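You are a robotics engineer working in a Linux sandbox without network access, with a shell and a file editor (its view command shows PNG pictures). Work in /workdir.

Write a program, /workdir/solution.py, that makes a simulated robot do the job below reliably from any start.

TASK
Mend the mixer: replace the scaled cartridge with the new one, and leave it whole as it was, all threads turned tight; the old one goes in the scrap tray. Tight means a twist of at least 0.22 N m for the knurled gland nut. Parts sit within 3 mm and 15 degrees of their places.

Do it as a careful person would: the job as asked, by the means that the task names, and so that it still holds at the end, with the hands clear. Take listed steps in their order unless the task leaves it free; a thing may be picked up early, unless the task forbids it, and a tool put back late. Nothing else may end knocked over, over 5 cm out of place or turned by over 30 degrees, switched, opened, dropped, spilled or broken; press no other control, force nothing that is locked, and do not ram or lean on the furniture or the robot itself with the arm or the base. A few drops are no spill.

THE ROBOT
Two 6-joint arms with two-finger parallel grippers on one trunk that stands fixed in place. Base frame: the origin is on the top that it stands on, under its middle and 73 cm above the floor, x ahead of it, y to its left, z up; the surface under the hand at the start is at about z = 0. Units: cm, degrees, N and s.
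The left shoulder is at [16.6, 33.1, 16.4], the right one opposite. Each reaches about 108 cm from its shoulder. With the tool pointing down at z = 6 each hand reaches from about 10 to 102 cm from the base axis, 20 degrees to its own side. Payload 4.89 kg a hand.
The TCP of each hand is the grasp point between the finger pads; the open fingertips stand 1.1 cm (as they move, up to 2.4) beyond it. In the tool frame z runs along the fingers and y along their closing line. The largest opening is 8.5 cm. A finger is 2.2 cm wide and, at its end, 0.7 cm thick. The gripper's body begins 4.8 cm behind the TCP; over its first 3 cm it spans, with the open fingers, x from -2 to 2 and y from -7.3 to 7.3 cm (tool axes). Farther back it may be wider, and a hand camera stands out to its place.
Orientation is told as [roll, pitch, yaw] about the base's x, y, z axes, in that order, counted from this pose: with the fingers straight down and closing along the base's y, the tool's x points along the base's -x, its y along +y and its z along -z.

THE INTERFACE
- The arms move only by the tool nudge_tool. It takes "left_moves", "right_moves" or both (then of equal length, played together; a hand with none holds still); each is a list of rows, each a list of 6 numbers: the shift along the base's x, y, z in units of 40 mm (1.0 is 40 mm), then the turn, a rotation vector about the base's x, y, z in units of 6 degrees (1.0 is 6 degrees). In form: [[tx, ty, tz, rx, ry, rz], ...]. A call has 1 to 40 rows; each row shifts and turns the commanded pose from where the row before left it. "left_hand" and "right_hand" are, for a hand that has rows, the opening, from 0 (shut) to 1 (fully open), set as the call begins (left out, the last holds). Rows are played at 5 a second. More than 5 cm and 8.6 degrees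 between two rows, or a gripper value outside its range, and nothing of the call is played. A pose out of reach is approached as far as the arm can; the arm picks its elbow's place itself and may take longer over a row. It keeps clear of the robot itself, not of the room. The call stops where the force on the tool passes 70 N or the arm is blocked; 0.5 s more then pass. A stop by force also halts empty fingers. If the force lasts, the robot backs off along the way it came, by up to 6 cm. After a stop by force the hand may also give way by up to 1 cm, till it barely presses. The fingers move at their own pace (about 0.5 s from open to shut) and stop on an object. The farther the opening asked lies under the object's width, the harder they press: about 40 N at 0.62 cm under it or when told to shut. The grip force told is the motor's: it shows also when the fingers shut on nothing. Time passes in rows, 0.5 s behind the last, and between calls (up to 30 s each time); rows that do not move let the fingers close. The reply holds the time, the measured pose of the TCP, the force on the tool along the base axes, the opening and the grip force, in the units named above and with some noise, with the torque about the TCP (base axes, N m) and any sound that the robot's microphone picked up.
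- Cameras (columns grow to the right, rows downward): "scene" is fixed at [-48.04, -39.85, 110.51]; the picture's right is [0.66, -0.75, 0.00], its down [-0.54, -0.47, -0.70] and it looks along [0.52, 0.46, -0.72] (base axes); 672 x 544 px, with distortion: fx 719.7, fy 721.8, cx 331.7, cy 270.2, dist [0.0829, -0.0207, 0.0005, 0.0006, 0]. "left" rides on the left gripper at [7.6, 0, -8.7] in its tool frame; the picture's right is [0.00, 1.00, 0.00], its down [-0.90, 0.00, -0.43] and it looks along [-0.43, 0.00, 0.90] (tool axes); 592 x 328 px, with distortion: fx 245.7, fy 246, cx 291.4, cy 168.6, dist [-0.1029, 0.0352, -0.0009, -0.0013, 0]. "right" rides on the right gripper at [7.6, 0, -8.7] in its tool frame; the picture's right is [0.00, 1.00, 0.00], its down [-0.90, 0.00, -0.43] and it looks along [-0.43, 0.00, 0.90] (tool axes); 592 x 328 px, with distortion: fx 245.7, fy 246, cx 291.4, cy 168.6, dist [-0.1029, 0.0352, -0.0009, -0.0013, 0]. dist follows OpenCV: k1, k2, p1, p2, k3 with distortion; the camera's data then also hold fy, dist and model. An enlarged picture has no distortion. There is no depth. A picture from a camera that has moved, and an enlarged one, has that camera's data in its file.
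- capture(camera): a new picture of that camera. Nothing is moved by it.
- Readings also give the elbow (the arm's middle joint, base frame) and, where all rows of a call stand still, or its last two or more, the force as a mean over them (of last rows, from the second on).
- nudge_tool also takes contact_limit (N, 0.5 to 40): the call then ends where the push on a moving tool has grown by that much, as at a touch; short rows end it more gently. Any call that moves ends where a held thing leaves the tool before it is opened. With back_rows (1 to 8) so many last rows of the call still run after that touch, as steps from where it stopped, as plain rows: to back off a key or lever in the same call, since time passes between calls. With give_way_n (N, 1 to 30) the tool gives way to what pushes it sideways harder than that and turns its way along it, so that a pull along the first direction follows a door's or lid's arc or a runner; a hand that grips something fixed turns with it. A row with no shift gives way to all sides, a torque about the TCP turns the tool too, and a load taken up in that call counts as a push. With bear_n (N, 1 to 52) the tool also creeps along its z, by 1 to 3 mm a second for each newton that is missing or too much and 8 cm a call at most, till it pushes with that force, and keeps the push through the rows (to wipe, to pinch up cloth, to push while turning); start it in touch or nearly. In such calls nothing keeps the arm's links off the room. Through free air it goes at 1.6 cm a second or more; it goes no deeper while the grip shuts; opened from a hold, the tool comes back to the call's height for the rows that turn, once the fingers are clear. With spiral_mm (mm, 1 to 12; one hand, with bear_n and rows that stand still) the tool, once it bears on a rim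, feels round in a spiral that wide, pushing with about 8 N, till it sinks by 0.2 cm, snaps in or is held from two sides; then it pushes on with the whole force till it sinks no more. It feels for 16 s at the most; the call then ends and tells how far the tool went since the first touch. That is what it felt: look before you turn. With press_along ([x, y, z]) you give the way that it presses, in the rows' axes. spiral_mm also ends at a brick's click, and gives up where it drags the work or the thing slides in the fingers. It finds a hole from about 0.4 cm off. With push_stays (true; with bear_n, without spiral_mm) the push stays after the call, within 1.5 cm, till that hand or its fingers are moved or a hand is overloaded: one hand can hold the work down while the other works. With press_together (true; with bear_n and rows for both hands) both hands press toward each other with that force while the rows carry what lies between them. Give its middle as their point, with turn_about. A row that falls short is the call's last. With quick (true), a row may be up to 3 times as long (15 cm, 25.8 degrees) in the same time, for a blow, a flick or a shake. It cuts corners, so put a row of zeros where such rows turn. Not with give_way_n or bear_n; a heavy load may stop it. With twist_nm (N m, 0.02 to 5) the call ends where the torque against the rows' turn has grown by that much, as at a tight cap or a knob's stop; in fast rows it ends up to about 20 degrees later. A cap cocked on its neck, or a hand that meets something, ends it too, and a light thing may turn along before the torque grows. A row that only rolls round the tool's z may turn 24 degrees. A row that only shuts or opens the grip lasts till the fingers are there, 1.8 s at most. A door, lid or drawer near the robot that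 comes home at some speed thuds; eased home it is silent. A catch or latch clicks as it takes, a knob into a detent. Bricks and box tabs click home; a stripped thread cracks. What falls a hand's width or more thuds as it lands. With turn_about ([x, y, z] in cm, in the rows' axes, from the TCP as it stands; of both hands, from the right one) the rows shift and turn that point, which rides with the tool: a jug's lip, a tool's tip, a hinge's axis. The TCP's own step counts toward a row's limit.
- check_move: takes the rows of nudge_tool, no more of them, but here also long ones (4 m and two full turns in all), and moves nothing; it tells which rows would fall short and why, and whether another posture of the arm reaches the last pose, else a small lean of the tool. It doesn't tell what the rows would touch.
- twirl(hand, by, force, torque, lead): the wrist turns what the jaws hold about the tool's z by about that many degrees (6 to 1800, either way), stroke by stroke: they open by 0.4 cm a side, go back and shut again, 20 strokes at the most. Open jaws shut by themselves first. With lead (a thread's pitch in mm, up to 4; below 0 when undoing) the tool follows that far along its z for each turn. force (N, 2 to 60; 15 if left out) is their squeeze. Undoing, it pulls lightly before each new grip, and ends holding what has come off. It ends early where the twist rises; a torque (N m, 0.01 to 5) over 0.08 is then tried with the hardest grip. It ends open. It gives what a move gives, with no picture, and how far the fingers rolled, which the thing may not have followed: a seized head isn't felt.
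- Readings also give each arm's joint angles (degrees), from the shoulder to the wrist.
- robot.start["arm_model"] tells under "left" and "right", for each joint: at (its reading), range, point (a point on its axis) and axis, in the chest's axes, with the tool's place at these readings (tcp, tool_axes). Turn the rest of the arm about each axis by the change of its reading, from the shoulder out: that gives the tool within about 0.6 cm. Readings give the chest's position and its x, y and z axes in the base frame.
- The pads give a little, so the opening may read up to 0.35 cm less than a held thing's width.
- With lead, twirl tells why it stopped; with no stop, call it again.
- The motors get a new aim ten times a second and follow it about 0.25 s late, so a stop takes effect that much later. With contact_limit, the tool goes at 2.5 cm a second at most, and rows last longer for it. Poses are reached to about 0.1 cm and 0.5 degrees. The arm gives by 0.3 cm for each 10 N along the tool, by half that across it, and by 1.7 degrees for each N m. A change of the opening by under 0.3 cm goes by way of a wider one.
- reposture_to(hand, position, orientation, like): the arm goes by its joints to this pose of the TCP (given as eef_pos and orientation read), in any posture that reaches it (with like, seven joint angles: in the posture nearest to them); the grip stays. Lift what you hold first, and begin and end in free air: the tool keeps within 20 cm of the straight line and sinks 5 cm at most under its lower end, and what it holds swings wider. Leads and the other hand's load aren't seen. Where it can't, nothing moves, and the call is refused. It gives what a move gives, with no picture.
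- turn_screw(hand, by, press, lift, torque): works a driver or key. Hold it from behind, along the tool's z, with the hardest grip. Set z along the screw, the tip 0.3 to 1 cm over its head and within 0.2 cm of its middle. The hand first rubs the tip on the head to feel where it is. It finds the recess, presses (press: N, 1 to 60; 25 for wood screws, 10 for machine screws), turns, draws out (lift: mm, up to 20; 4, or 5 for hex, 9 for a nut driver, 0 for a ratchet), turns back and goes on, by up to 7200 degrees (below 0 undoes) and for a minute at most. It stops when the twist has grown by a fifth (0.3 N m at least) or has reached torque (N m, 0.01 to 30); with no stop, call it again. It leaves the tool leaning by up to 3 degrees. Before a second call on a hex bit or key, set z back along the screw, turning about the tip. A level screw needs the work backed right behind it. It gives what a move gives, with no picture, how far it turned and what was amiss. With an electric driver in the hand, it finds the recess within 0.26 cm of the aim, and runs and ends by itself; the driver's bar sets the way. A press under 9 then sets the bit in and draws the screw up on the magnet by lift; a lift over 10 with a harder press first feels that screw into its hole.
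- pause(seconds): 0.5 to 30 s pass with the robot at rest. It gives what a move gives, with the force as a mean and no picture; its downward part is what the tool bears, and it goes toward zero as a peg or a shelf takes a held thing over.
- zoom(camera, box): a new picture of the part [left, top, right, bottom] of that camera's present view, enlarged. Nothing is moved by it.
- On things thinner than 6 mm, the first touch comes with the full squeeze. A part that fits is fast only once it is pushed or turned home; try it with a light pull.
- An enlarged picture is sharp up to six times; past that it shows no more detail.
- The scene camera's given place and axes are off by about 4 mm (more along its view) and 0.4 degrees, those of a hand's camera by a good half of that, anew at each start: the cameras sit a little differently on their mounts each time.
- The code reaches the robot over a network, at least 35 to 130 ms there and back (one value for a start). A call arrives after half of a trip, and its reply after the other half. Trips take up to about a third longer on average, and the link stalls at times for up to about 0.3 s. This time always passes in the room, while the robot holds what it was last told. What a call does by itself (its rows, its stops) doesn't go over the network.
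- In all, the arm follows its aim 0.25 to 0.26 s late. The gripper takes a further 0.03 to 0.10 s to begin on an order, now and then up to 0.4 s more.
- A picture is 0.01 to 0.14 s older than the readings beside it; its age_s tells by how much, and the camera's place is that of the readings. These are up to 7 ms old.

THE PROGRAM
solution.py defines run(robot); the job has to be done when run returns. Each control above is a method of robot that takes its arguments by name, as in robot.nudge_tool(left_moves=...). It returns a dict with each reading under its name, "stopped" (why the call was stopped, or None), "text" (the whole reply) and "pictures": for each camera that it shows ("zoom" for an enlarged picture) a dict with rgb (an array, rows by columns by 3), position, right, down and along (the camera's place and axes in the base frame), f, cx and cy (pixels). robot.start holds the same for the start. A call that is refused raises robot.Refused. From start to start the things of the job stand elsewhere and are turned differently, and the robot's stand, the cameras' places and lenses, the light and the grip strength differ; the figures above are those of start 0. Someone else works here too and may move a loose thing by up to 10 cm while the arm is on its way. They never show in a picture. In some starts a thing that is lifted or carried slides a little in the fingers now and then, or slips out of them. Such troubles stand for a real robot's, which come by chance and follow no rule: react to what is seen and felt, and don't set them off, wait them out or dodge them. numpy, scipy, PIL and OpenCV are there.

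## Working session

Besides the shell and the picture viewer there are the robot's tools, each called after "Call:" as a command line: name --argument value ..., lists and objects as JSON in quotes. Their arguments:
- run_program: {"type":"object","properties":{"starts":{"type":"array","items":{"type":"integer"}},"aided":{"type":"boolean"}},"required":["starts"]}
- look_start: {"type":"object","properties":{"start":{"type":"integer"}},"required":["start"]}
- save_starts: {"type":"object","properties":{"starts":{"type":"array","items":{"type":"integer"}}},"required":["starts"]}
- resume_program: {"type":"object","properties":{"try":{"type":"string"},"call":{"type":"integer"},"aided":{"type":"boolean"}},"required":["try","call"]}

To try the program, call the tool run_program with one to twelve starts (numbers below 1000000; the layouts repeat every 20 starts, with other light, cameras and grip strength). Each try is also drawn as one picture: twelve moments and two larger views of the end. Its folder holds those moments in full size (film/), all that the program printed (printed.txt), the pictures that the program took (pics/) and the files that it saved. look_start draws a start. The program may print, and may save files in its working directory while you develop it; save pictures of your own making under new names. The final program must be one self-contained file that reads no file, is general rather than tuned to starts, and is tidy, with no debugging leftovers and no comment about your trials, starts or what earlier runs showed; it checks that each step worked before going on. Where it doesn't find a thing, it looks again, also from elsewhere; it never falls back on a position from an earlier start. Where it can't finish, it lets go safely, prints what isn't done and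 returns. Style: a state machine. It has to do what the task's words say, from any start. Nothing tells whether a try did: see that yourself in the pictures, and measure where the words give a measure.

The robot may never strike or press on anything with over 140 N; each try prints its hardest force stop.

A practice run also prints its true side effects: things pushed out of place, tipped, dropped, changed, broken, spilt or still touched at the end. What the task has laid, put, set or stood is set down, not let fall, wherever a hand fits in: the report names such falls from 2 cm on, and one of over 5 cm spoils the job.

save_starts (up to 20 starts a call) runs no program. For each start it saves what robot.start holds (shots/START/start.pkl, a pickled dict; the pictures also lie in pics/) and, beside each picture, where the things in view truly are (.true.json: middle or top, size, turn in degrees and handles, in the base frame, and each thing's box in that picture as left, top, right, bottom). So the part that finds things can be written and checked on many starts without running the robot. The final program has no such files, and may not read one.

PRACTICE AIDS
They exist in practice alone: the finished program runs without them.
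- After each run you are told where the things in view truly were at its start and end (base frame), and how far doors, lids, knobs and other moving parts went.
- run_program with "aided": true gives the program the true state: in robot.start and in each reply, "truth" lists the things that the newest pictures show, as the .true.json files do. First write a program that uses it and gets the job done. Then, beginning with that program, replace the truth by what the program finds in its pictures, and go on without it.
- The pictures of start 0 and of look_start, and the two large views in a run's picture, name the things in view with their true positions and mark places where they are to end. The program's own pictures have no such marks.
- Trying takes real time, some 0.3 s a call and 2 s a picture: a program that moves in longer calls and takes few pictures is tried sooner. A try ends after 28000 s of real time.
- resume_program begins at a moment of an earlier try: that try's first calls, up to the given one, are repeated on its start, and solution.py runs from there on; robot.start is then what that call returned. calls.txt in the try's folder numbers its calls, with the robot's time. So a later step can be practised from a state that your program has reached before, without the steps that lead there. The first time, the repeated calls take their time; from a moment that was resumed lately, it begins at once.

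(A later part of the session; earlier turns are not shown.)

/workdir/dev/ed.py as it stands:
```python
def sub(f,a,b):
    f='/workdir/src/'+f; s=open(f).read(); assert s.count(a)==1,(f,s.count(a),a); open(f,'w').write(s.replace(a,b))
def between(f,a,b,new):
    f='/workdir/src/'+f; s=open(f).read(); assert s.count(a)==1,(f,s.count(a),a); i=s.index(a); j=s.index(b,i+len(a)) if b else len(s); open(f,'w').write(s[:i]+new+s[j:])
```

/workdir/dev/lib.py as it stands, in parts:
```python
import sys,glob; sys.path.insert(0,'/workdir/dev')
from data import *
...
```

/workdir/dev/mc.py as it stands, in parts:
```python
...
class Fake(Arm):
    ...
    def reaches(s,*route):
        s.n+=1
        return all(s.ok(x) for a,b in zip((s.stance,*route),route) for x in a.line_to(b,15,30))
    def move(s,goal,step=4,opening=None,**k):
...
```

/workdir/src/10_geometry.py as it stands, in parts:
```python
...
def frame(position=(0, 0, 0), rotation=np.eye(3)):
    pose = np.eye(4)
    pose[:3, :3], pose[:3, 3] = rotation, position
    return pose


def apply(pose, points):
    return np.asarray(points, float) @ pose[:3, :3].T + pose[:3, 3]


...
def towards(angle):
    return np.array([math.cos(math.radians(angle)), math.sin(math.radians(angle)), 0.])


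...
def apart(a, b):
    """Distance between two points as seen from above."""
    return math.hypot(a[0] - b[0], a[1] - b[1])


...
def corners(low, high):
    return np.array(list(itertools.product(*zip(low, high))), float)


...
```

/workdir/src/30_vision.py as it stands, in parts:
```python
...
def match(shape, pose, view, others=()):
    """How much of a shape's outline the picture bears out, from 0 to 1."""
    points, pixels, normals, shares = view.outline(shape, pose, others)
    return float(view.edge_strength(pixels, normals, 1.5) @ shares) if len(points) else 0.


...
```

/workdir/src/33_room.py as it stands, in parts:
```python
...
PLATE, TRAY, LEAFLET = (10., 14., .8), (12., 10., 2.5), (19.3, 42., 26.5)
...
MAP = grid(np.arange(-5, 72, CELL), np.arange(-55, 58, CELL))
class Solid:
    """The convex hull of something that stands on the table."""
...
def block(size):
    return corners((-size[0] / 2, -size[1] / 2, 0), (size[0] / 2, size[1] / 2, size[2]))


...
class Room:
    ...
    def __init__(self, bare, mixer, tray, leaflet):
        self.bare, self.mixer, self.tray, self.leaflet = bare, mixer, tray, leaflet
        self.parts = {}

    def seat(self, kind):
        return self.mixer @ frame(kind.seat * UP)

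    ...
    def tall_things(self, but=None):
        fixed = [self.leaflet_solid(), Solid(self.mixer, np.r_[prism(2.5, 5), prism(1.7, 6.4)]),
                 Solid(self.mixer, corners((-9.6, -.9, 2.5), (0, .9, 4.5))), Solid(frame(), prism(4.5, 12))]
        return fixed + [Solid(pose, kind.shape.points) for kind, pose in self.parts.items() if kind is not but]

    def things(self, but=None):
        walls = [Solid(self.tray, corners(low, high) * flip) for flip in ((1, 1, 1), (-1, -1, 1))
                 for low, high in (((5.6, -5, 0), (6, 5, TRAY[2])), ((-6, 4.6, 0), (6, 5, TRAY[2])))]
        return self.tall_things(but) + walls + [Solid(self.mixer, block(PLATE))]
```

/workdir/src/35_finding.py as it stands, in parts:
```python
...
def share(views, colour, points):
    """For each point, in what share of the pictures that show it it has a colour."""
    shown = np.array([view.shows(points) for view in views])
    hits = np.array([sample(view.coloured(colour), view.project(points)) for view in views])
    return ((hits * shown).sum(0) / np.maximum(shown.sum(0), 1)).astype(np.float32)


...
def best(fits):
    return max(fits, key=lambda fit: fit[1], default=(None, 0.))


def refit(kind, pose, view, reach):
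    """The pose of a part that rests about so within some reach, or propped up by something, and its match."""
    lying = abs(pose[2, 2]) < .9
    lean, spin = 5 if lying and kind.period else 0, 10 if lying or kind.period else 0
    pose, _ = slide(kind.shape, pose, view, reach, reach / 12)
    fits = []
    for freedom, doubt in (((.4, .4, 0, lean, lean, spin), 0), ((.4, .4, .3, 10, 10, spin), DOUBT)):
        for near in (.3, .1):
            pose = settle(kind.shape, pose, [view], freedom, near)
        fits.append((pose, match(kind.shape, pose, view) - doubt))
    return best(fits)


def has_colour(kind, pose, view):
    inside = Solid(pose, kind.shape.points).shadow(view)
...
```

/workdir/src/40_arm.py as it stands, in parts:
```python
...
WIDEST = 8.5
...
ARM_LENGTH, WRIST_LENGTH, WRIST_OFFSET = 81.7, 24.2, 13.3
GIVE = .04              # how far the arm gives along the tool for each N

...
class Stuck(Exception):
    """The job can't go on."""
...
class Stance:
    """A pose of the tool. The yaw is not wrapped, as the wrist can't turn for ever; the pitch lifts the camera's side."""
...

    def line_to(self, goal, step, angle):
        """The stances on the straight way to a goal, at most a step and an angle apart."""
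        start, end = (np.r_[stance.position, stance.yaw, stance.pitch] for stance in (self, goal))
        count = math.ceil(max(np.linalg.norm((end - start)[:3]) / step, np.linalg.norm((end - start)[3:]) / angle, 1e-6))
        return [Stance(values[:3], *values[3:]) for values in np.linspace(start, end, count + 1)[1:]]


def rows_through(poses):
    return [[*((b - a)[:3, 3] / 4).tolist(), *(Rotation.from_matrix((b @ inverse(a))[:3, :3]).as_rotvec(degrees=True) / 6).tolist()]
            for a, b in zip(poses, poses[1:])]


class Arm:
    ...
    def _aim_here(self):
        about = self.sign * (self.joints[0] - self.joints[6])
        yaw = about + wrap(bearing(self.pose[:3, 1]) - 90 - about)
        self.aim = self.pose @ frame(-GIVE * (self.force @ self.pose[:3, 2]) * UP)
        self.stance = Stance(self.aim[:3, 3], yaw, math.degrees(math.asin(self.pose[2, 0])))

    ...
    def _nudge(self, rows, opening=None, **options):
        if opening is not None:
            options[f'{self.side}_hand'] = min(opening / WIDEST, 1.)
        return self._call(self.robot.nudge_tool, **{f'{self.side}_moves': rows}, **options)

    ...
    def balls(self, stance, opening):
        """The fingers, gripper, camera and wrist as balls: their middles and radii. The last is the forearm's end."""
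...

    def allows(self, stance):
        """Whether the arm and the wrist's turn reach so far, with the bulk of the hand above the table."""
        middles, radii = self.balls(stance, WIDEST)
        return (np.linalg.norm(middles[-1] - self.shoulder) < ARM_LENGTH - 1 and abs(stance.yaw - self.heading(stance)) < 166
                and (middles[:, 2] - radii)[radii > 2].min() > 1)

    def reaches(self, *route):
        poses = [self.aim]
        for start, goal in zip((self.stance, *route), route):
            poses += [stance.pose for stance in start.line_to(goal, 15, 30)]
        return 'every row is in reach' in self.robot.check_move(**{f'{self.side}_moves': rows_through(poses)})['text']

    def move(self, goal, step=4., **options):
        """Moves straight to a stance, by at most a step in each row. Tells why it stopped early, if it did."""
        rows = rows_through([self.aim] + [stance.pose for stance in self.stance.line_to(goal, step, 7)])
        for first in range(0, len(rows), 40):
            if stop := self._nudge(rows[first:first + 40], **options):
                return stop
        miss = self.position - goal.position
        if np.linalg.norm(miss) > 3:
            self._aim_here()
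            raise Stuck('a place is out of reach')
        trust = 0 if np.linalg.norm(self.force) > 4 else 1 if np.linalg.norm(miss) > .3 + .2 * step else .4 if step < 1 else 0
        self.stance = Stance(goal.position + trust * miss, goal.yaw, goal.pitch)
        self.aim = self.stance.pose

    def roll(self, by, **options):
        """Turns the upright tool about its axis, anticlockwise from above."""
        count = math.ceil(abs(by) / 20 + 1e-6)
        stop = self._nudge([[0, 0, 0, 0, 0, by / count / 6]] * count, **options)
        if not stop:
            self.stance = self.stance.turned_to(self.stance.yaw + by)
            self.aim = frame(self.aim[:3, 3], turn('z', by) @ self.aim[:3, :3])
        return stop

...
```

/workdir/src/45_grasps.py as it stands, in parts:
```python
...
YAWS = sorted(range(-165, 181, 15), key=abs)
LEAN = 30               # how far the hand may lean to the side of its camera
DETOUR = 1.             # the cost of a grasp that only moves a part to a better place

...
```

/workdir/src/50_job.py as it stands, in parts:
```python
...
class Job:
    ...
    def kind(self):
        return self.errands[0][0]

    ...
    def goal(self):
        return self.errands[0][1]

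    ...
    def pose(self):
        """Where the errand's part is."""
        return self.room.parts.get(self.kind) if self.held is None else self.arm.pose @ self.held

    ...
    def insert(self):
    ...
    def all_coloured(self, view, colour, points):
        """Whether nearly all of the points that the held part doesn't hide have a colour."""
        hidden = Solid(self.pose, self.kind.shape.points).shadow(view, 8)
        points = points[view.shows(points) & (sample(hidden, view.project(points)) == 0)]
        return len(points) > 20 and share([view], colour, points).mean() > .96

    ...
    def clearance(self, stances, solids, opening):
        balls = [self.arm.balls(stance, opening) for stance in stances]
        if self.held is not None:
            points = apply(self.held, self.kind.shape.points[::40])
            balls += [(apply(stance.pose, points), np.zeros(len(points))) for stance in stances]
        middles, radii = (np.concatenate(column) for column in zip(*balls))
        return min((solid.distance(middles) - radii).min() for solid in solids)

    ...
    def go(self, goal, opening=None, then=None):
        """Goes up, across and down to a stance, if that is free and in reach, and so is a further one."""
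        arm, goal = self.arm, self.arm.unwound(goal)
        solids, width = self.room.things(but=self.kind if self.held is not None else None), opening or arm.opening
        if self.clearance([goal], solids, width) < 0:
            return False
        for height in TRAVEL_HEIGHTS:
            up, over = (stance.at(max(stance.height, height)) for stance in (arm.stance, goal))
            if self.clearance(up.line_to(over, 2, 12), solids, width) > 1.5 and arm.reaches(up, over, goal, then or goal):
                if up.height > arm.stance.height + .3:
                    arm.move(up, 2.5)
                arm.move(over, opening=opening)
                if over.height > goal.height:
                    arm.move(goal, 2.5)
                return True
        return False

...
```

View /workdir/pics/a.png

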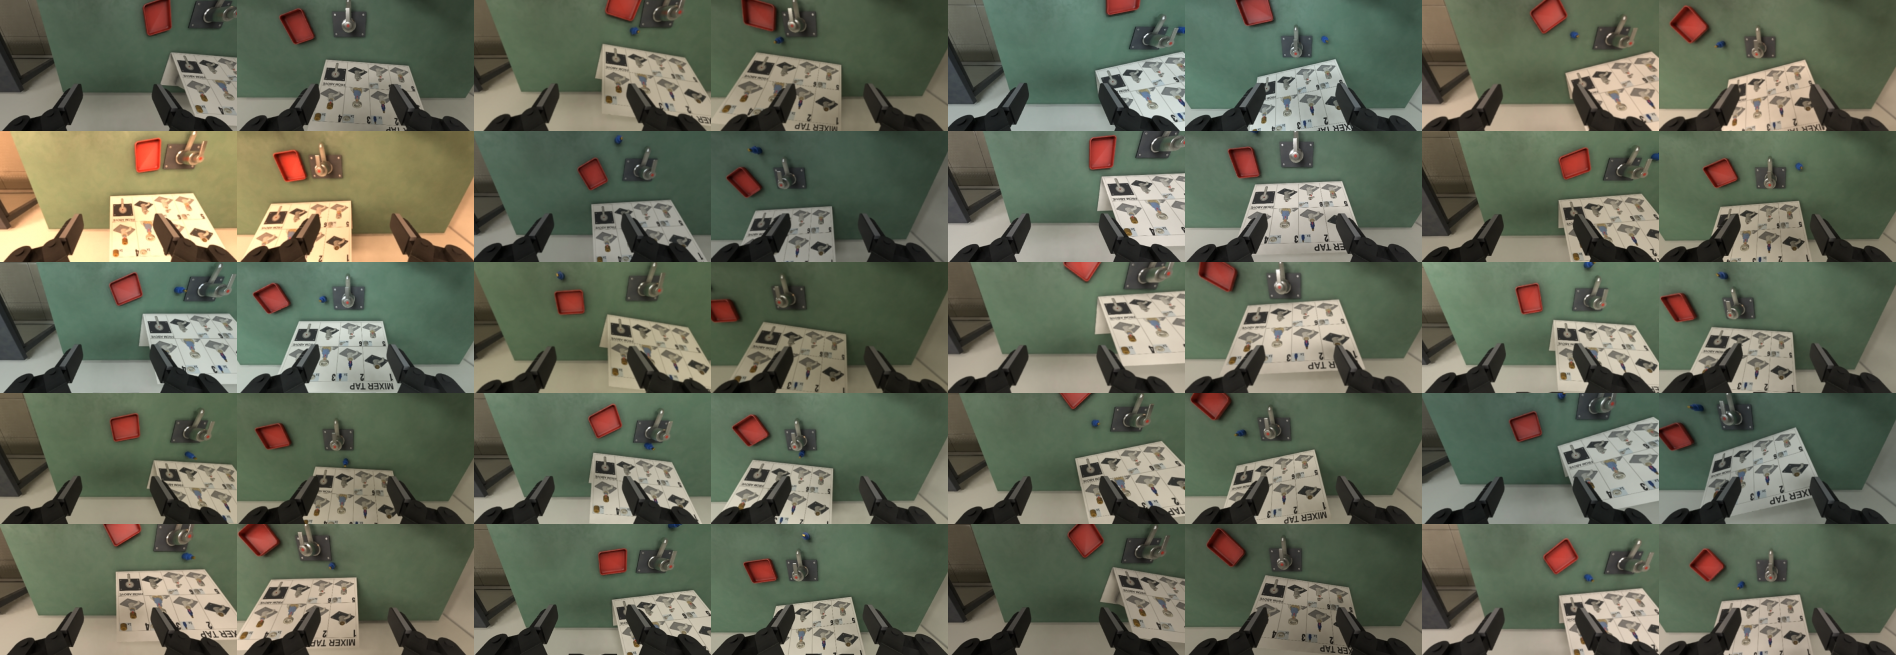

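```bash
cd /workdir; python3 - <<'EOF'
import sys; sys.path.insert(0,'/workdir/dev')
from ed import *
A='40_arm.py'; F='50_job.py'; G='45_grasps.py'
sub(G,"""LEAN = 30               # how far the hand may lean to the side of its camera
""","")
sub(A,"""GIVE = .04 ""","""LEAN = 30               # how far the hand may lean any way; further only along the arm, and away from its camera
GIVE = .04 """)
between(A,"    def line_to(self","def rows_through",'''    def eased(self):
        return Stance(self.position, self.yaw, min(self.pitch, LEAN))

    def way_through(self, goals, step, angle):
        """The stances on the straight lines from goal to goal, at most a step and an angle apart."""
        marks = [np.r_[stance.position, stance.yaw, stance.pitch] for stance in (self, *goals)]
        way = []
        for start, end in zip(marks, marks[1:]):
            count = math.ceil(max(np.linalg.norm((end - start)[:3]) / step, np.linalg.norm((end - start)[3:]) / angle))
            way += [Stance(values[:3], *values[3:]) for values in np.linspace(start, end, count + 1)[1:]]
        return way or [self]


''')
between(A,"    def allows(self","    def roll",'''    def allows(self, stance):
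        """Whether arm and wrist reach so far, with the bulk of the hand above the table and clear of the forearm."""
        middles, radii = self.balls(stance, WIDEST)
        heading = self.heading(stance)
        return (np.linalg.norm(middles[-1] - self.shoulder) < ARM_LENGTH - 1 and abs(stance.yaw - heading) < 166
                and abs(stance.pose[:3, 2] @ towards(heading + 90)) < .55 and (middles[:, 2] - radii)[radii > 2].min() > 1)

    def _rows(self, goals, step, angle):
        return rows_through([self.aim] + [stance.pose for stance in self.stance.way_through(goals, step, angle)])

    def reaches(self, *goals):
        return 'every row is in reach' in self.robot.check_move(**{f'{self.side}_moves': self._rows(goals, 15, 30)})['text']

    def move(self, goal, step=4., via=(), **options):
        """Moves straight to a stance, by at most a step in each row. Tells why it stopped early, if it did."""
        rows = self._rows([*via, goal], step, 7)
        for first in range(0, len(rows), 40):
            if stop := self._nudge(rows[first:first + 40], **options):
                return stop
        miss = self.position - goal.position
        if np.linalg.norm(miss) > 3:
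            self._aim_here()
            raise Stuck('a place is out of reach')
        trust = 0 if np.linalg.norm(self.force) > 4 else 1 if np.linalg.norm(miss) > .3 + .2 * step else .4 if step < 1 else 0
        self.stance = Stance(goal.position + trust * miss, goal.yaw, goal.pitch)
        self.aim = self.stance.pose

''')
sub(F,"""            if self.clearance(up.line_to(over, 2, 12), solids, width) > 1.5 and arm.reaches(up, over, goal, then or goal):
                if up.height > arm.stance.height + .3:
                    arm.move(up, 2.5)
                arm.move(over, opening=opening)
""","""            via = [up.eased(), over.eased()]
            gap = self.clearance(up.way_through([*via, over], 2, 12), solids, width)
            if gap > 1.5 and arm.reaches(up, *via, over, goal, then or goal):
                if up.height > arm.stance.height + .3:
                    arm.move(up, 2.5)
                arm.move(over, via=via, opening=opening)
""")
sub(F,'''        """Whether nearly all of the points that the held part doesn't hide have a colour."""''','''        """Whether the points that the hand and the held part don't hide have a colour, all but a few."""''')
sub(F,"return len(points) > 20 and share([view], colour, points).mean() > .96","return len(points) < 20 or share([view], colour, points).mean() > .96")
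R='33_room.py'
sub(R,"""        self.parts = {}
""","""        self.parts = {}
        far_edge = MAP[bare.sum(1) > 20, 0, 0].max()
        self.wall = Solid(frame((far_edge + 50, 0, 0)), block((100, 300, 200)))
""")
sub(R,"""        walls = [Solid(self.tray, corners(low, high) * flip) for flip in ((1, 1, 1), (-1, -1, 1))
                 for low, high in (((5.6, -5, 0), (6, 5, TRAY[2])), ((-6, 4.6, 0), (6, 5, TRAY[2])))]
        return self.tall_things(but) + walls + [Solid(self.mixer, block(PLATE))]""","""        rim = [Solid(self.tray, corners(low, (6, 5, TRAY[2])) * flip)
               for low in ((5.6, -5, 0), (-6, 4.6, 0)) for flip in ((1, 1, 1), (-1, -1, 1))]
        return [*self.tall_things(but), *rim, Solid(self.mixer, block(PLATE)), self.wall]""")
sub('35_finding.py',"""        fits.append((pose, match(kind.shape, pose, view) - doubt))
    return best(fits)


def has_colour""","""        if not doubt or -.15 < apply(pose, kind.shape.points)[:, 2].min() < PLATE[2] + .15:
            fits.append((pose, match(kind.shape, pose, view) - doubt))
    return best(fits)


def has_colour""")
EOF
grep -n line_to src/* dev/mc.py; sed -i 's/return all(s.ok(x) for a,b in zip((s.stance,\*route),route) for x in a.line_to(b,15,30))/return all(s.ok(x) for x in s.stance.way_through(route,15,30))/' dev/mc.py
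cd runs; for s in 60 64 65 78; do echo == $s; sed -n '/## APPROACH lever-mix 1/,$p' 028_start$s/log.txt | grep '##\|CONTACT\|hand: 0.0' | cut -c1-175 | head -42; done
```

```text
dev/mc.py:18:        return all(s.ok(x) for a,b in zip((s.stance,*route),route) for x in a.line_to(b,15,30))
== 60
## APPROACH lever-mix 1 t 580.3
## ODD lever 2.6 15.0 -60 [39.18  0.86  2.7 ]
##    refit lever 0.81 foot [39.61  0.68 -1.2 ] tilt 11 yaw -60 | err [ 0.46 -0.38 -1.57] tilt 0 dyaw -0 (0.2s)
##    find_resting lever 0.81 foot [39.61  0.68 -1.2 ] tilt 11 yaw -60 | err [ 0.46 -0.38 -1.57] tilt 0 dyaw -0 (3.0s)
## APPROACH lever-mix 2 t 587.5
## ODD lever 2.6 -30 -59 [39.02  1.32  1.35]
##    refit lever 0.69 foot [39.27  0.86 -0.29] tilt 2 yaw -60 | err [ 0.27 -0.26 -0.35] tilt 0 dyaw 0 (0.2s)
## APPROACH lever-mix 3 t 595.5
## ODD lever 2.6 15.0 -60 [39.38  0.6   2.41]
##    refit lever 0.81 foot [39.58  0.75 -1.19] tilt 11 yaw -60 | err [ 0.45 -0.32 -1.51] tilt 0 dyaw -0 (0.2s)
##    find_resting lever 0.81 foot [39.56  0.76 -1.14] tilt 10 yaw -60 | err [ 0.44 -0.31 -1.46] tilt 0 dyaw -0 (3.2s)
##    refit lever 0.85 foot [39.59  0.66 -1.14] tilt 10 yaw -61 | err [ 0.47 -0.41 -1.46] tilt 0 dyaw -1 (0.2s)
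##    find_resting lever 0.76 foot [39.23  0.9   1.3 ] tilt 174 yaw -61 | err [ 0.22 -0.14 -0.66] tilt 0 dyaw -1 (3.0s)
## GRIP lever-mix 1 t 605.7
461 nudge {moves: 13, contact_limit: 6} t=612.7 p=[39.42, 0.4, 2.35] o=[-0.1, 14.9, -59.9] F=[0.6, -1.0, 1.9] T=0.02 w=4.59 gf=0.0 stopped in row 12 (right hand): CONTACT
## SEARCH lever-mix 1 t 614.4
##    find_resting lever 0.82 foot [39.04  1.15  0.  ] tilt 0 yaw -60 | err [ 0.07  0.01 -0.03] tilt 0 dyaw 0 (3.2s)
## APPROACH lever-mix 4 t 617.0
##    refit lever 0.79 foot [39.04  1.13  0.  ] tilt 0 yaw -60 | err [ 0.07  0.   -0.03] tilt 0 dyaw 0 (0.2s)
##    refit lever 0.81 foot [39.01  1.15  0.  ] tilt 0 yaw -60 | err [ 0.05  0.02 -0.03] tilt 0 dyaw -0 (0.2s)
## GRIP lever-mix 2 t 624.9
476 nudge {moves: 1, hand: 0.0} t=629.9 p=[39.05, 1.18, 2.69] o=[0.0, 0.3, -59.9] F=[0.2, -0.9, 0.1] T=0.01 w=2.55 gf=41.6 
## LIFT lever-mix 1 t 629.9
##    find_in_hand lever 0.81 foot [39.01  1.27 13.25] tilt 0 yaw -60 | err [0.03 0.04 0.02] tilt 0 dyaw -1 (0.2s)
## INSERT lever-mix 1 t 633.6
##    find_in_hand lever 0.76 foot [24.03 20.   13.35] tilt 0 yaw 0 | err [ 0.   -0.01  0.03] tilt 0 dyaw 0 (0.1s)
##    find_in_hand lever 0.71 foot [23.95 20.06 11.99] tilt 0 yaw 0 | err [ 0.02  0.05 -0.04] tilt 0 dyaw 0 (0.1s)
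486 nudge {moves: 16, contact_limit: 5} t=643.6 p=[24.02, 20.0, 11.67] o=[0.0, 0.5, -0.4] F=[-0.1, 0.6, -0.3] T=-0.02 w=2.55 gf=41.4 stopped in row 16 (right hand): CONTACT
##    find_in_hand lever 0.71 foot [24.02 20.02  8.97] tilt 0 yaw 0 | err [-0.01  0.01 -0.05] tilt 0 dyaw 0 (0.1s)
## PRESS lever-mix 1 t 643.6
## RELEASE lever-mix 1 t 646.0
## CHECK lever-mix 1 t 649.2
##    find_on_mixer lever 0.80 foot [24.   20.01  9.03] tilt 0 yaw -0 | err [-0.03  0.01  0.09] tilt 0 dyaw -0 (0.2s)
## RETIRE  1 t 649.2
## Done: the mixer is whole with its new cartridge, and the scaled one is in the tray.
## t 650.9 real 967 extra: ap gr li re ch ap gr li re ch ap gr li re ch ap gr li re ch ap ap sear:lever-mix#462 appr:lever-mix#467 gr
## {'nudge_tool': 301, 'check_move': 52, 'capture': 18, 'zoom': 91, 'pause': 30}
== 64
## APPROACH lever-mix 1 t 621.9
## ODD lever 2.6 15.0 150 [16.73 17.32  2.7 ]
##    refit lever 0.72 foot [16.87 17.26 -0.73] tilt 1 yaw -30 | err [-0.12  0.1  -0.77] tilt 0 dyaw -1 (0.2s)
##    refit lever 0.72 foot [16.86 17.28 -0.73] tilt 1 yaw -29 | err [-0.14  0.11 -0.77] tilt 0 dyaw -0 (0.2s)
## GRIP lever-mix 1 t 634.5
467 nudge {moves: 12, contact_limit: 6} t=638.8 p=[16.43, 17.5, 2.4] o=[0.0, 15.0, 150.8] F=[-0.3, -0.2, 0.9] T=0.0 w=4.63 gf=0.1 stopped in row 12 (right hand): CONTACT
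## SEARCH lever-mix 1 t 640.5
##    find_resting lever 0.73 foot [17.01 17.12  0.  ] tilt 0 yaw -30 | err [ 0.03 -0.02 -0.03] tilt 0 dyaw -1 (3.3s)
## APPROACH lever-mix 2 t 643.2
## ODD lever 2.6 15.0 150 [16.74 17.27  2.7 ]
##    refit lever 0.67 foot [16.86 17.22 -0.78] tilt 1 yaw -30 | err [-0.13  0.08 -0.84] tilt 0 dyaw -1 (0.2s)
##    refit lever 0.71 foot [16.85 17.23 -0.78] tilt 1 yaw -29 | err [-0.16  0.08 -0.84] tilt 0 dyaw -0 (0.2s)
## GRIP lever-mix 2 t 651.4
481 nudge {moves: 13, contact_limit: 6} t=655.8 p=[16.55, 17.39, 2.37] o=[-0.1, 15.2, 150.9] F=[0.6, 0.5, 1.0] T=-0.04 w=4.63 gf=0.3 stopped in row 13 (right hand): CONTACT
## SEARCH lever-mix 2 t 657.8
##    find_resting lever 0.77 foot [16.77 17.1   0.83] tilt 165 yaw -31 | err [-0.43 -0.03 -0.85] tilt 0 dyaw -2 (3.1s)
##    find_resting lever 0.45 foot [25.38 15.3   2.18] tilt 93 yaw -175 | err [11.88 -1.59  0.69] tilt 0 dyaw -146 (2.9s)
##    find_resting lever 0.37 foot [25.9   2.3   2.11] tilt 90 yaw -90 | err [  9.52 -13.89   0.79] tilt 0 dyaw -61 (3.0s)
## APPROACH lever-mix 3 t 661.3
## ODD lever 6.45 15.0 59 [14.86 18.26  0.6 ]
##    refit lever 0.55 foot [17.26 17.27  1.47] tilt 165 yaw -30 | err [ 0.21  0.35 -0.24] tilt 0 dyaw -1 (0.2s)
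##    find_resting lever 0.67 foot [17.02 17.16  0.  ] tilt 0 yaw -32 | err [ 0.08  0.08 -0.03] tilt 0 dyaw -3 (3.1s)
## APPROACH lever-mix 4 t 676.6
##    refit lever 0.78 foot [17.01 17.16  0.  ] tilt 0 yaw -30 | err [ 0.03  0.01 -0.03] tilt 0 dyaw -1 (0.2s)
##    refit lever 0.81 foot [17.   17.15  0.  ] tilt 0 yaw -30 | err [ 0.02  0.01 -0.03] tilt 0 dyaw -1 (0.2s)
## GRIP lever-mix 3 t 688.2
503 nudge {moves: 1, hand: 0.0} t=693.3 p=[16.99, 17.1, 2.52] o=[-0.1, -0.1, -29.9] F=[-1.1, -1.0, 0.1] T=-0.04 w=2.54 gf=27.7 
## LIFT lever-mix 1 t 693.3
##    find_in_hand lever 0.66 foot [17.   17.04 13.48] tilt 0 yaw -30 | err [ 0.03  0.01 -0.06] tilt 0 dyaw -0 (0.2s)
## INSERT lever-mix 1 t 697.3
##    find_in_hand lever 0.67 foot [29.04  9.91 13.32] tilt 0 yaw 0 | err [ 0.11 -0.   -0.01] tilt 0 dyaw 0 (0.1s)
##    find_in_hand lever 0.65 foot [28.93  9.97 11.96] tilt 0 yaw -0 | err [-0.    0.08  0.03] tilt 0 dyaw -0 (0.1s)
513 nudge {moves: 16, contact_limit: 5} t=706.7 p=[29.11, 10.05, 11.52] o=[0.1, -0.1, -0.6] F=[0.5, -0.7, 0.3] T=0.01 w=2.54 gf=27.3 stopped in row 16 (right hand): CONTACT
##    find_in_hand lever 0.69 foot [29.08 10.07  8.95] tilt 0 yaw -0 | err [0.05 0.08 0.02] tilt 0 dyaw -0 (0.1s)
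## PRESS lever-mix 1 t 706.7
## RELEASE lever-mix 1 t 709.1
## CHECK lever-mix 1 t 712.3
##    find_on_mixer lever 0.71 foot [28.98 10.02  9.14] tilt 0 yaw -1 | err [-0.05 -0.05  0.21] tilt 0 dyaw -1 (0.2s)
## RETIRE  1 t 712.3
## Done: the mixer is whole with its new cartridge, and the scaled one is in the tray.
## t 714.2 real 1088 extra: ap gr li re ch ap gr li re ch ap gr li re ch ap gr li re ch sear:lever-mix#468 ap gr sear:lever-mix#482 ap appr:lever-mix#493 gr
## {'nudge_tool': 306, 'check_move': 54, 'capture': 19, 'zoom': 95, 'pause': 40, 'check_move_no': 5}
== 65
## APPROACH lever-mix 1 t 674.1
## ODD lever 6.45 30 90 [31.17 19.7   2.19]
##    refit lever 0.72 foot [33.19 19.26 -0.29] tilt 7 yaw -1 | err [ 0.11  0.17 -0.41] tilt 0 dyaw -1 (0.2s)
##    find_resting lever 0.78 foot [33.18 19.05  1.59] tilt 168 yaw 1 | err [-0.01  0.13 -0.22] tilt 0 dyaw 1 (2.7s)
##    refit lever 0.82 foot [33.16 19.06  1.59] tilt 168 yaw 0 | err [-0.03  0.15 -0.22] tilt 0 dyaw 0 (0.2s)
##    find_resting lever 0.75 foot [33.16 19.06  1.67] tilt 168 yaw 0 | err [-0.04  0.14 -0.12] tilt 0 dyaw 0 (3.0s)
## GRIP lever-mix 1 t 684.4
521 nudge {moves: 1, hand: 0.0} t=693.5 p=[31.14, 19.67, 2.1] o=[0.0, 29.4, 90.6] F=[-0.4, 0.6, 13.7] T=0.04 w=6.49 gf=31.7 
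## LIFT lever-mix 1 t 693.5
##    find_in_hand lever 0.67 foot [33.27 18.86 15.56] tilt 169 yaw 0 | err [-0.02  0.15 -0.15] tilt 1 dyaw 0 (0.2s)
## SET_DOWN lever-mix 1 t 697.5
##    find_in_hand lever 0.69 foot [32.91 18.88 15.63] tilt 168 yaw -90 | err [ 0.11  0.07 -0.07] tilt 0 dyaw 0 (0.1s)
532 nudge {moves: 18, contact_limit: 4} t=708.6 p=[33.46, 20.86, 2.11] o=[0.0, 29.4, 0.1] F=[1.2, -0.3, -0.8] T=-0.01 w=6.49 gf=31.6 stopped in row 13 (right hand): CONTACT
## RELEASE lever-mix 1 t 708.6
## CHECK lever-mix 1 t 711.0
## SEARCH lever-mix 1 t 711.0
##    find_resting lever 0.77 foot [32.84 18.88  0.  ] tilt 0 yaw -93 | err [ 0.05  0.01 -0.03] tilt 0 dyaw -2 (3.3s)
## APPROACH lever-mix 2 t 714.1
##    refit lever 0.87 foot [32.84 18.92  0.  ] tilt 0 yaw -91 | err [-0.03  0.05 -0.03] tilt 0 dyaw 0 (0.2s)
##    refit lever 0.86 foot [32.86 18.93  0.  ] tilt 0 yaw -91 | err [-0.02  0.06 -0.03] tilt 0 dyaw 0 (0.2s)
## GRIP lever-mix 2 t 724.6
548 nudge {moves: 1, hand: 0.0} t=729.5 p=[32.86, 18.99, 2.61] o=[0.0, 0.1, -90.6] F=[0.6, -0.2, 0.5] T=0.01 w=2.57 gf=31.4 
## LIFT lever-mix 2 t 729.5
##    find_in_hand lever 0.75 foot [32.77 18.97 13.51] tilt 0 yaw -91 | err [0.01 0.01 0.06] tilt 0 dyaw -0 (0.2s)
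## INSERT lever-mix 1 t 733.5
##    find_in_hand lever 0.75 foot [34.02  4.92 13.39] tilt 0 yaw 0 | err [-0.01  0.02  0.06] tilt 0 dyaw 0 (0.1s)
##    find_in_hand lever 0.75 foot [33.99  4.95 12.04] tilt 0 yaw 0 | err [-0.04  0.05 -0.  ] tilt 0 dyaw 0 (0.1s)
##    find_in_hand lever 0.75 foot [34.05  4.94  9.02] tilt 0 yaw 0 | err [0.02 0.03 0.07] tilt 0 dyaw 0 (0.1s)
## PRESS lever-mix 1 t 744.4
## RELEASE lever-mix 2 t 746.8
## CHECK lever-mix 2 t 750.0
##    find_on_mixer lever 0.74 foot [33.98  4.97  9.08] tilt 0 yaw 1 | err [-0.05  0.05  0.15] tilt 1 dyaw 1 (0.2s)
## RETIRE  1 t 750.0
## Done: the mixer is whole with its new cartridge, and the scaled one is in the tray.
## t 751.7 real 1138 extra: ap gr li re ch ap gr li re ch ap gr li sc ti re ch ap gr li re ch sear:lever-mix#534 ap gr li re ch
## {'nudge_tool': 314, 'check_move': 51, 'capture': 18, 'zoom': 91, 'pause': 90}
== 78
## APPROACH lever-mix 1 t 595.4
## ODD lever 6.45 30 90 [13.12 21.38  2.19]
##    refit lever 0.70 foot [15.04 21.02  0.  ] tilt 0 yaw -2 | err [ 0.01  0.09 -0.03] tilt 0 dyaw -2 (0.2s)
##    refit lever 0.01 foot [16.69 21.51  0.  ] tilt 0 yaw -2 | err [ 1.76 -5.12 -0.03] tilt 0 dyaw 11 (0.3s)
##    find_resting lever 0.00 foot [17.24 21.14  1.33] tilt 90 yaw -136 | err [ 6.35 -4.98 -0.01] tilt 0 dyaw -123 (3.3s)
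## SEARCH lever-mix 1 t 603.8
##    find_resting lever 0.68 foot [14.93 26.3   0.  ] tilt 0 yaw -15 | err [ 0.06  0.09 -0.03] tilt 0 dyaw -2 (3.4s)
## APPROACH lever-mix 2 t 610.7
## ODD lever 2.6 -30 165 [15.58 26.14  2.72]
##    refit lever 0.74 foot [14.9  26.31  0.  ] tilt 0 yaw -13 | err [ 0.02  0.05 -0.03] tilt 0 dyaw -0 (0.2s)
##    refit lever 0.72 foot [14.89 26.31  0.  ] tilt 0 yaw -13 | err [ 0.01  0.05 -0.03] tilt 0 dyaw -0 (0.2s)
## GRIP lever-mix 1 t 620.8
452 nudge {moves: 1, hand: 0.0} t=626.2 p=[15.6, 26.15, 2.7] o=[0.1, -29.6, 166.9] F=[-0.1, 0.5, 0.0] T=-0.04 w=2.57 gf=44.0 
## LIFT lever-mix 1 t 626.2
##    find_in_hand lever 0.61 foot [14.95 26.2  13.14] tilt 0 yaw -13 | err [-0.04  0.03  0.01] tilt 0 dyaw 0 (0.2s)
## SET_DOWN lever-mix 1 t 629.9
##    find_in_hand lever 0.52 foot [15.15 21.19 13.13] tilt 0 yaw 180 | err [ 0.08 -0.01 -0.11] tilt 1 dyaw -0 (0.1s)
463 nudge {moves: 18, contact_limit: 4} t=642.0 p=[14.36, 21.13, 2.71] o=[0.1, -29.2, 0.1] F=[-0.5, 0.9, 0.6] T=-0.02 w=2.57 gf=43.6 stopped in row 7 (right hand): CONTACT
## RELEASE lever-mix 1 t 642.0
## CHECK lever-mix 1 t 644.3
##    refit lever 0.80 foot [15.04 21.12  0.  ] tilt 0 yaw -180 | err [-0.03  0.03 -0.03] tilt 0 dyaw 0 (0.2s)
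## APPROACH lever-mix 3 t 644.3
##    refit lever 0.74 foot [15.05 21.18  0.  ] tilt 0 yaw -179 | err [-0.02  0.12 -0.03] tilt 0 dyaw 1 (0.2s)
##    refit lever 0.74 foot [14.59 21.2  -0.68] tilt 2 yaw -179 | err [-0.48  0.09 -0.72] tilt 0 dyaw 1 (0.2s)
## GRIP lever-mix 2 t 655.3
475 nudge {moves: 13, contact_limit: 6} t=660.0 p=[14.56, 21.08, 2.17] o=[0.0, -0.1, -179.0] F=[-0.3, 0.1, 0.8] T=0.02 w=4.65 gf=0.0 stopped in row 13 (right hand): CONTACT
476 nudge {moves: 1, hand: 0.0} t=661.0 p=[14.55, 21.14, 2.4] o=[0.0, 0.0, -179.0] F=[-0.1, -2.0, 6.1] T=0.01 w=2.57 gf=44.0 
## LIFT lever-mix 2 t 661.0
##    find_in_hand lever 0.78 foot [14.52 21.15 13.21] tilt 2 yaw -180 | err [-0.44  0.02 -0.55] tilt 0 dyaw 0 (0.1s)
## INSERT lever-mix 1 t 664.9
##    find_in_hand lever 0.53 foot [28.77 15.05 13.64] tilt 2 yaw -0 | err [ 0.11 -0.03 -0.14] tilt 0 dyaw -0 (0.2s)
##    find_in_hand lever 0.58 foot [29.07 15.01 12.01] tilt 1 yaw -0 | err [ 0.13 -0.06 -0.13] tilt 1 dyaw -0 (0.1s)
486 nudge {moves: 16, contact_limit: 5} t=678.8 p=[29.46, 15.08, 11.37] o=[0.2, 1.1, 1.0] F=[1.6, 0.0, 0.6] T=0.02 w=2.57 gf=43.7 stopped in row 16 (right hand): CONTACT
##    find_in_hand lever 0.64 foot [29.05 15.03  8.91] tilt 1 yaw 0 | err [ 0.12 -0.05 -0.13] tilt 1 dyaw 0 (0.1s)
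## PRESS lever-mix 1 t 678.8
## RELEASE lever-mix 2 t 681.2
## CHECK lever-mix 2 t 684.7
##    find_on_mixer lever 0.74 foot [28.99 15.02  8.94] tilt 0 yaw -0 | err [ 0.06 -0.07  0.01] tilt 1 dyaw -0 (0.2s)
## RETIRE  1 t 684.7
## Done: the mixer is whole with its new cartridge, and the scaled one is in the tray.
## t 686.4 real 989 extra: ap gr li re ch ap gr li re ch ap gr li re ch ap gr li re ch sear:lever-mix#438 ap ap gr li re ch
## {'nudge_tool': 311, 'check_move': 53, 'capture': 19, 'zoom': 94, 'pause': 15}
```

```bash
cd /workdir; ls src dev; wc -l src/*; cat dev/build.sh
```

```text
dev:
ba.py
base.py
build.sh
cal1.pkl
cam.py
data.py
drop.py
e1.py
e10.py
e11.py
e12.py
e2.py
e3.py
e4.py
e5.py
e6.py
e7.py
e8.py
e9.py
ed.py
fits.pkl
geo1.py
geo2.py
harness.py
lib.py
mc.py
mont.py
mounts.pkl
odd.py
p1.py
p2.py
probe.py
sh.py
slides.py
t3.py
t4.py
t5.py
t6.py
t7.py
t8.py
t_cal.py
t_cls.py
t_col.py
t_find.py
t_halo.py
t_halo2.py
t_hand.py
t_mix.py
t_on.py
t_sur.py
tints.pkl
tune.py
tw.py

src:
10_geometry.py
20_shapes.py
30_vision.py
33_room.py
35_finding.py
40_arm.py
45_grasps.py
50_job.py
   83 src/10_geometry.py
  116 src/20_shapes.py
  171 src/30_vision.py
   80 src/33_room.py
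  197 src/35_finding.py
  196 src/40_arm.py
   82 src/45_grasps.py
  476 src/50_job.py
 1401 total
#!/bin/bash
# build.sh [final | dev | drop FILE]
cd /workdir
cat src/*.py > solution.py
if [ "$1" = drop ]; then cat $2 >> solution.py; fi
if [ "$1" != final ]; then cat dev/harness.py >> solution.py; fi
python3 -c "import ast;ast.parse(open('solution.py').read())" && python3 -m pyflakes solution.py 2>/dev/null; wc -l solution.py
```

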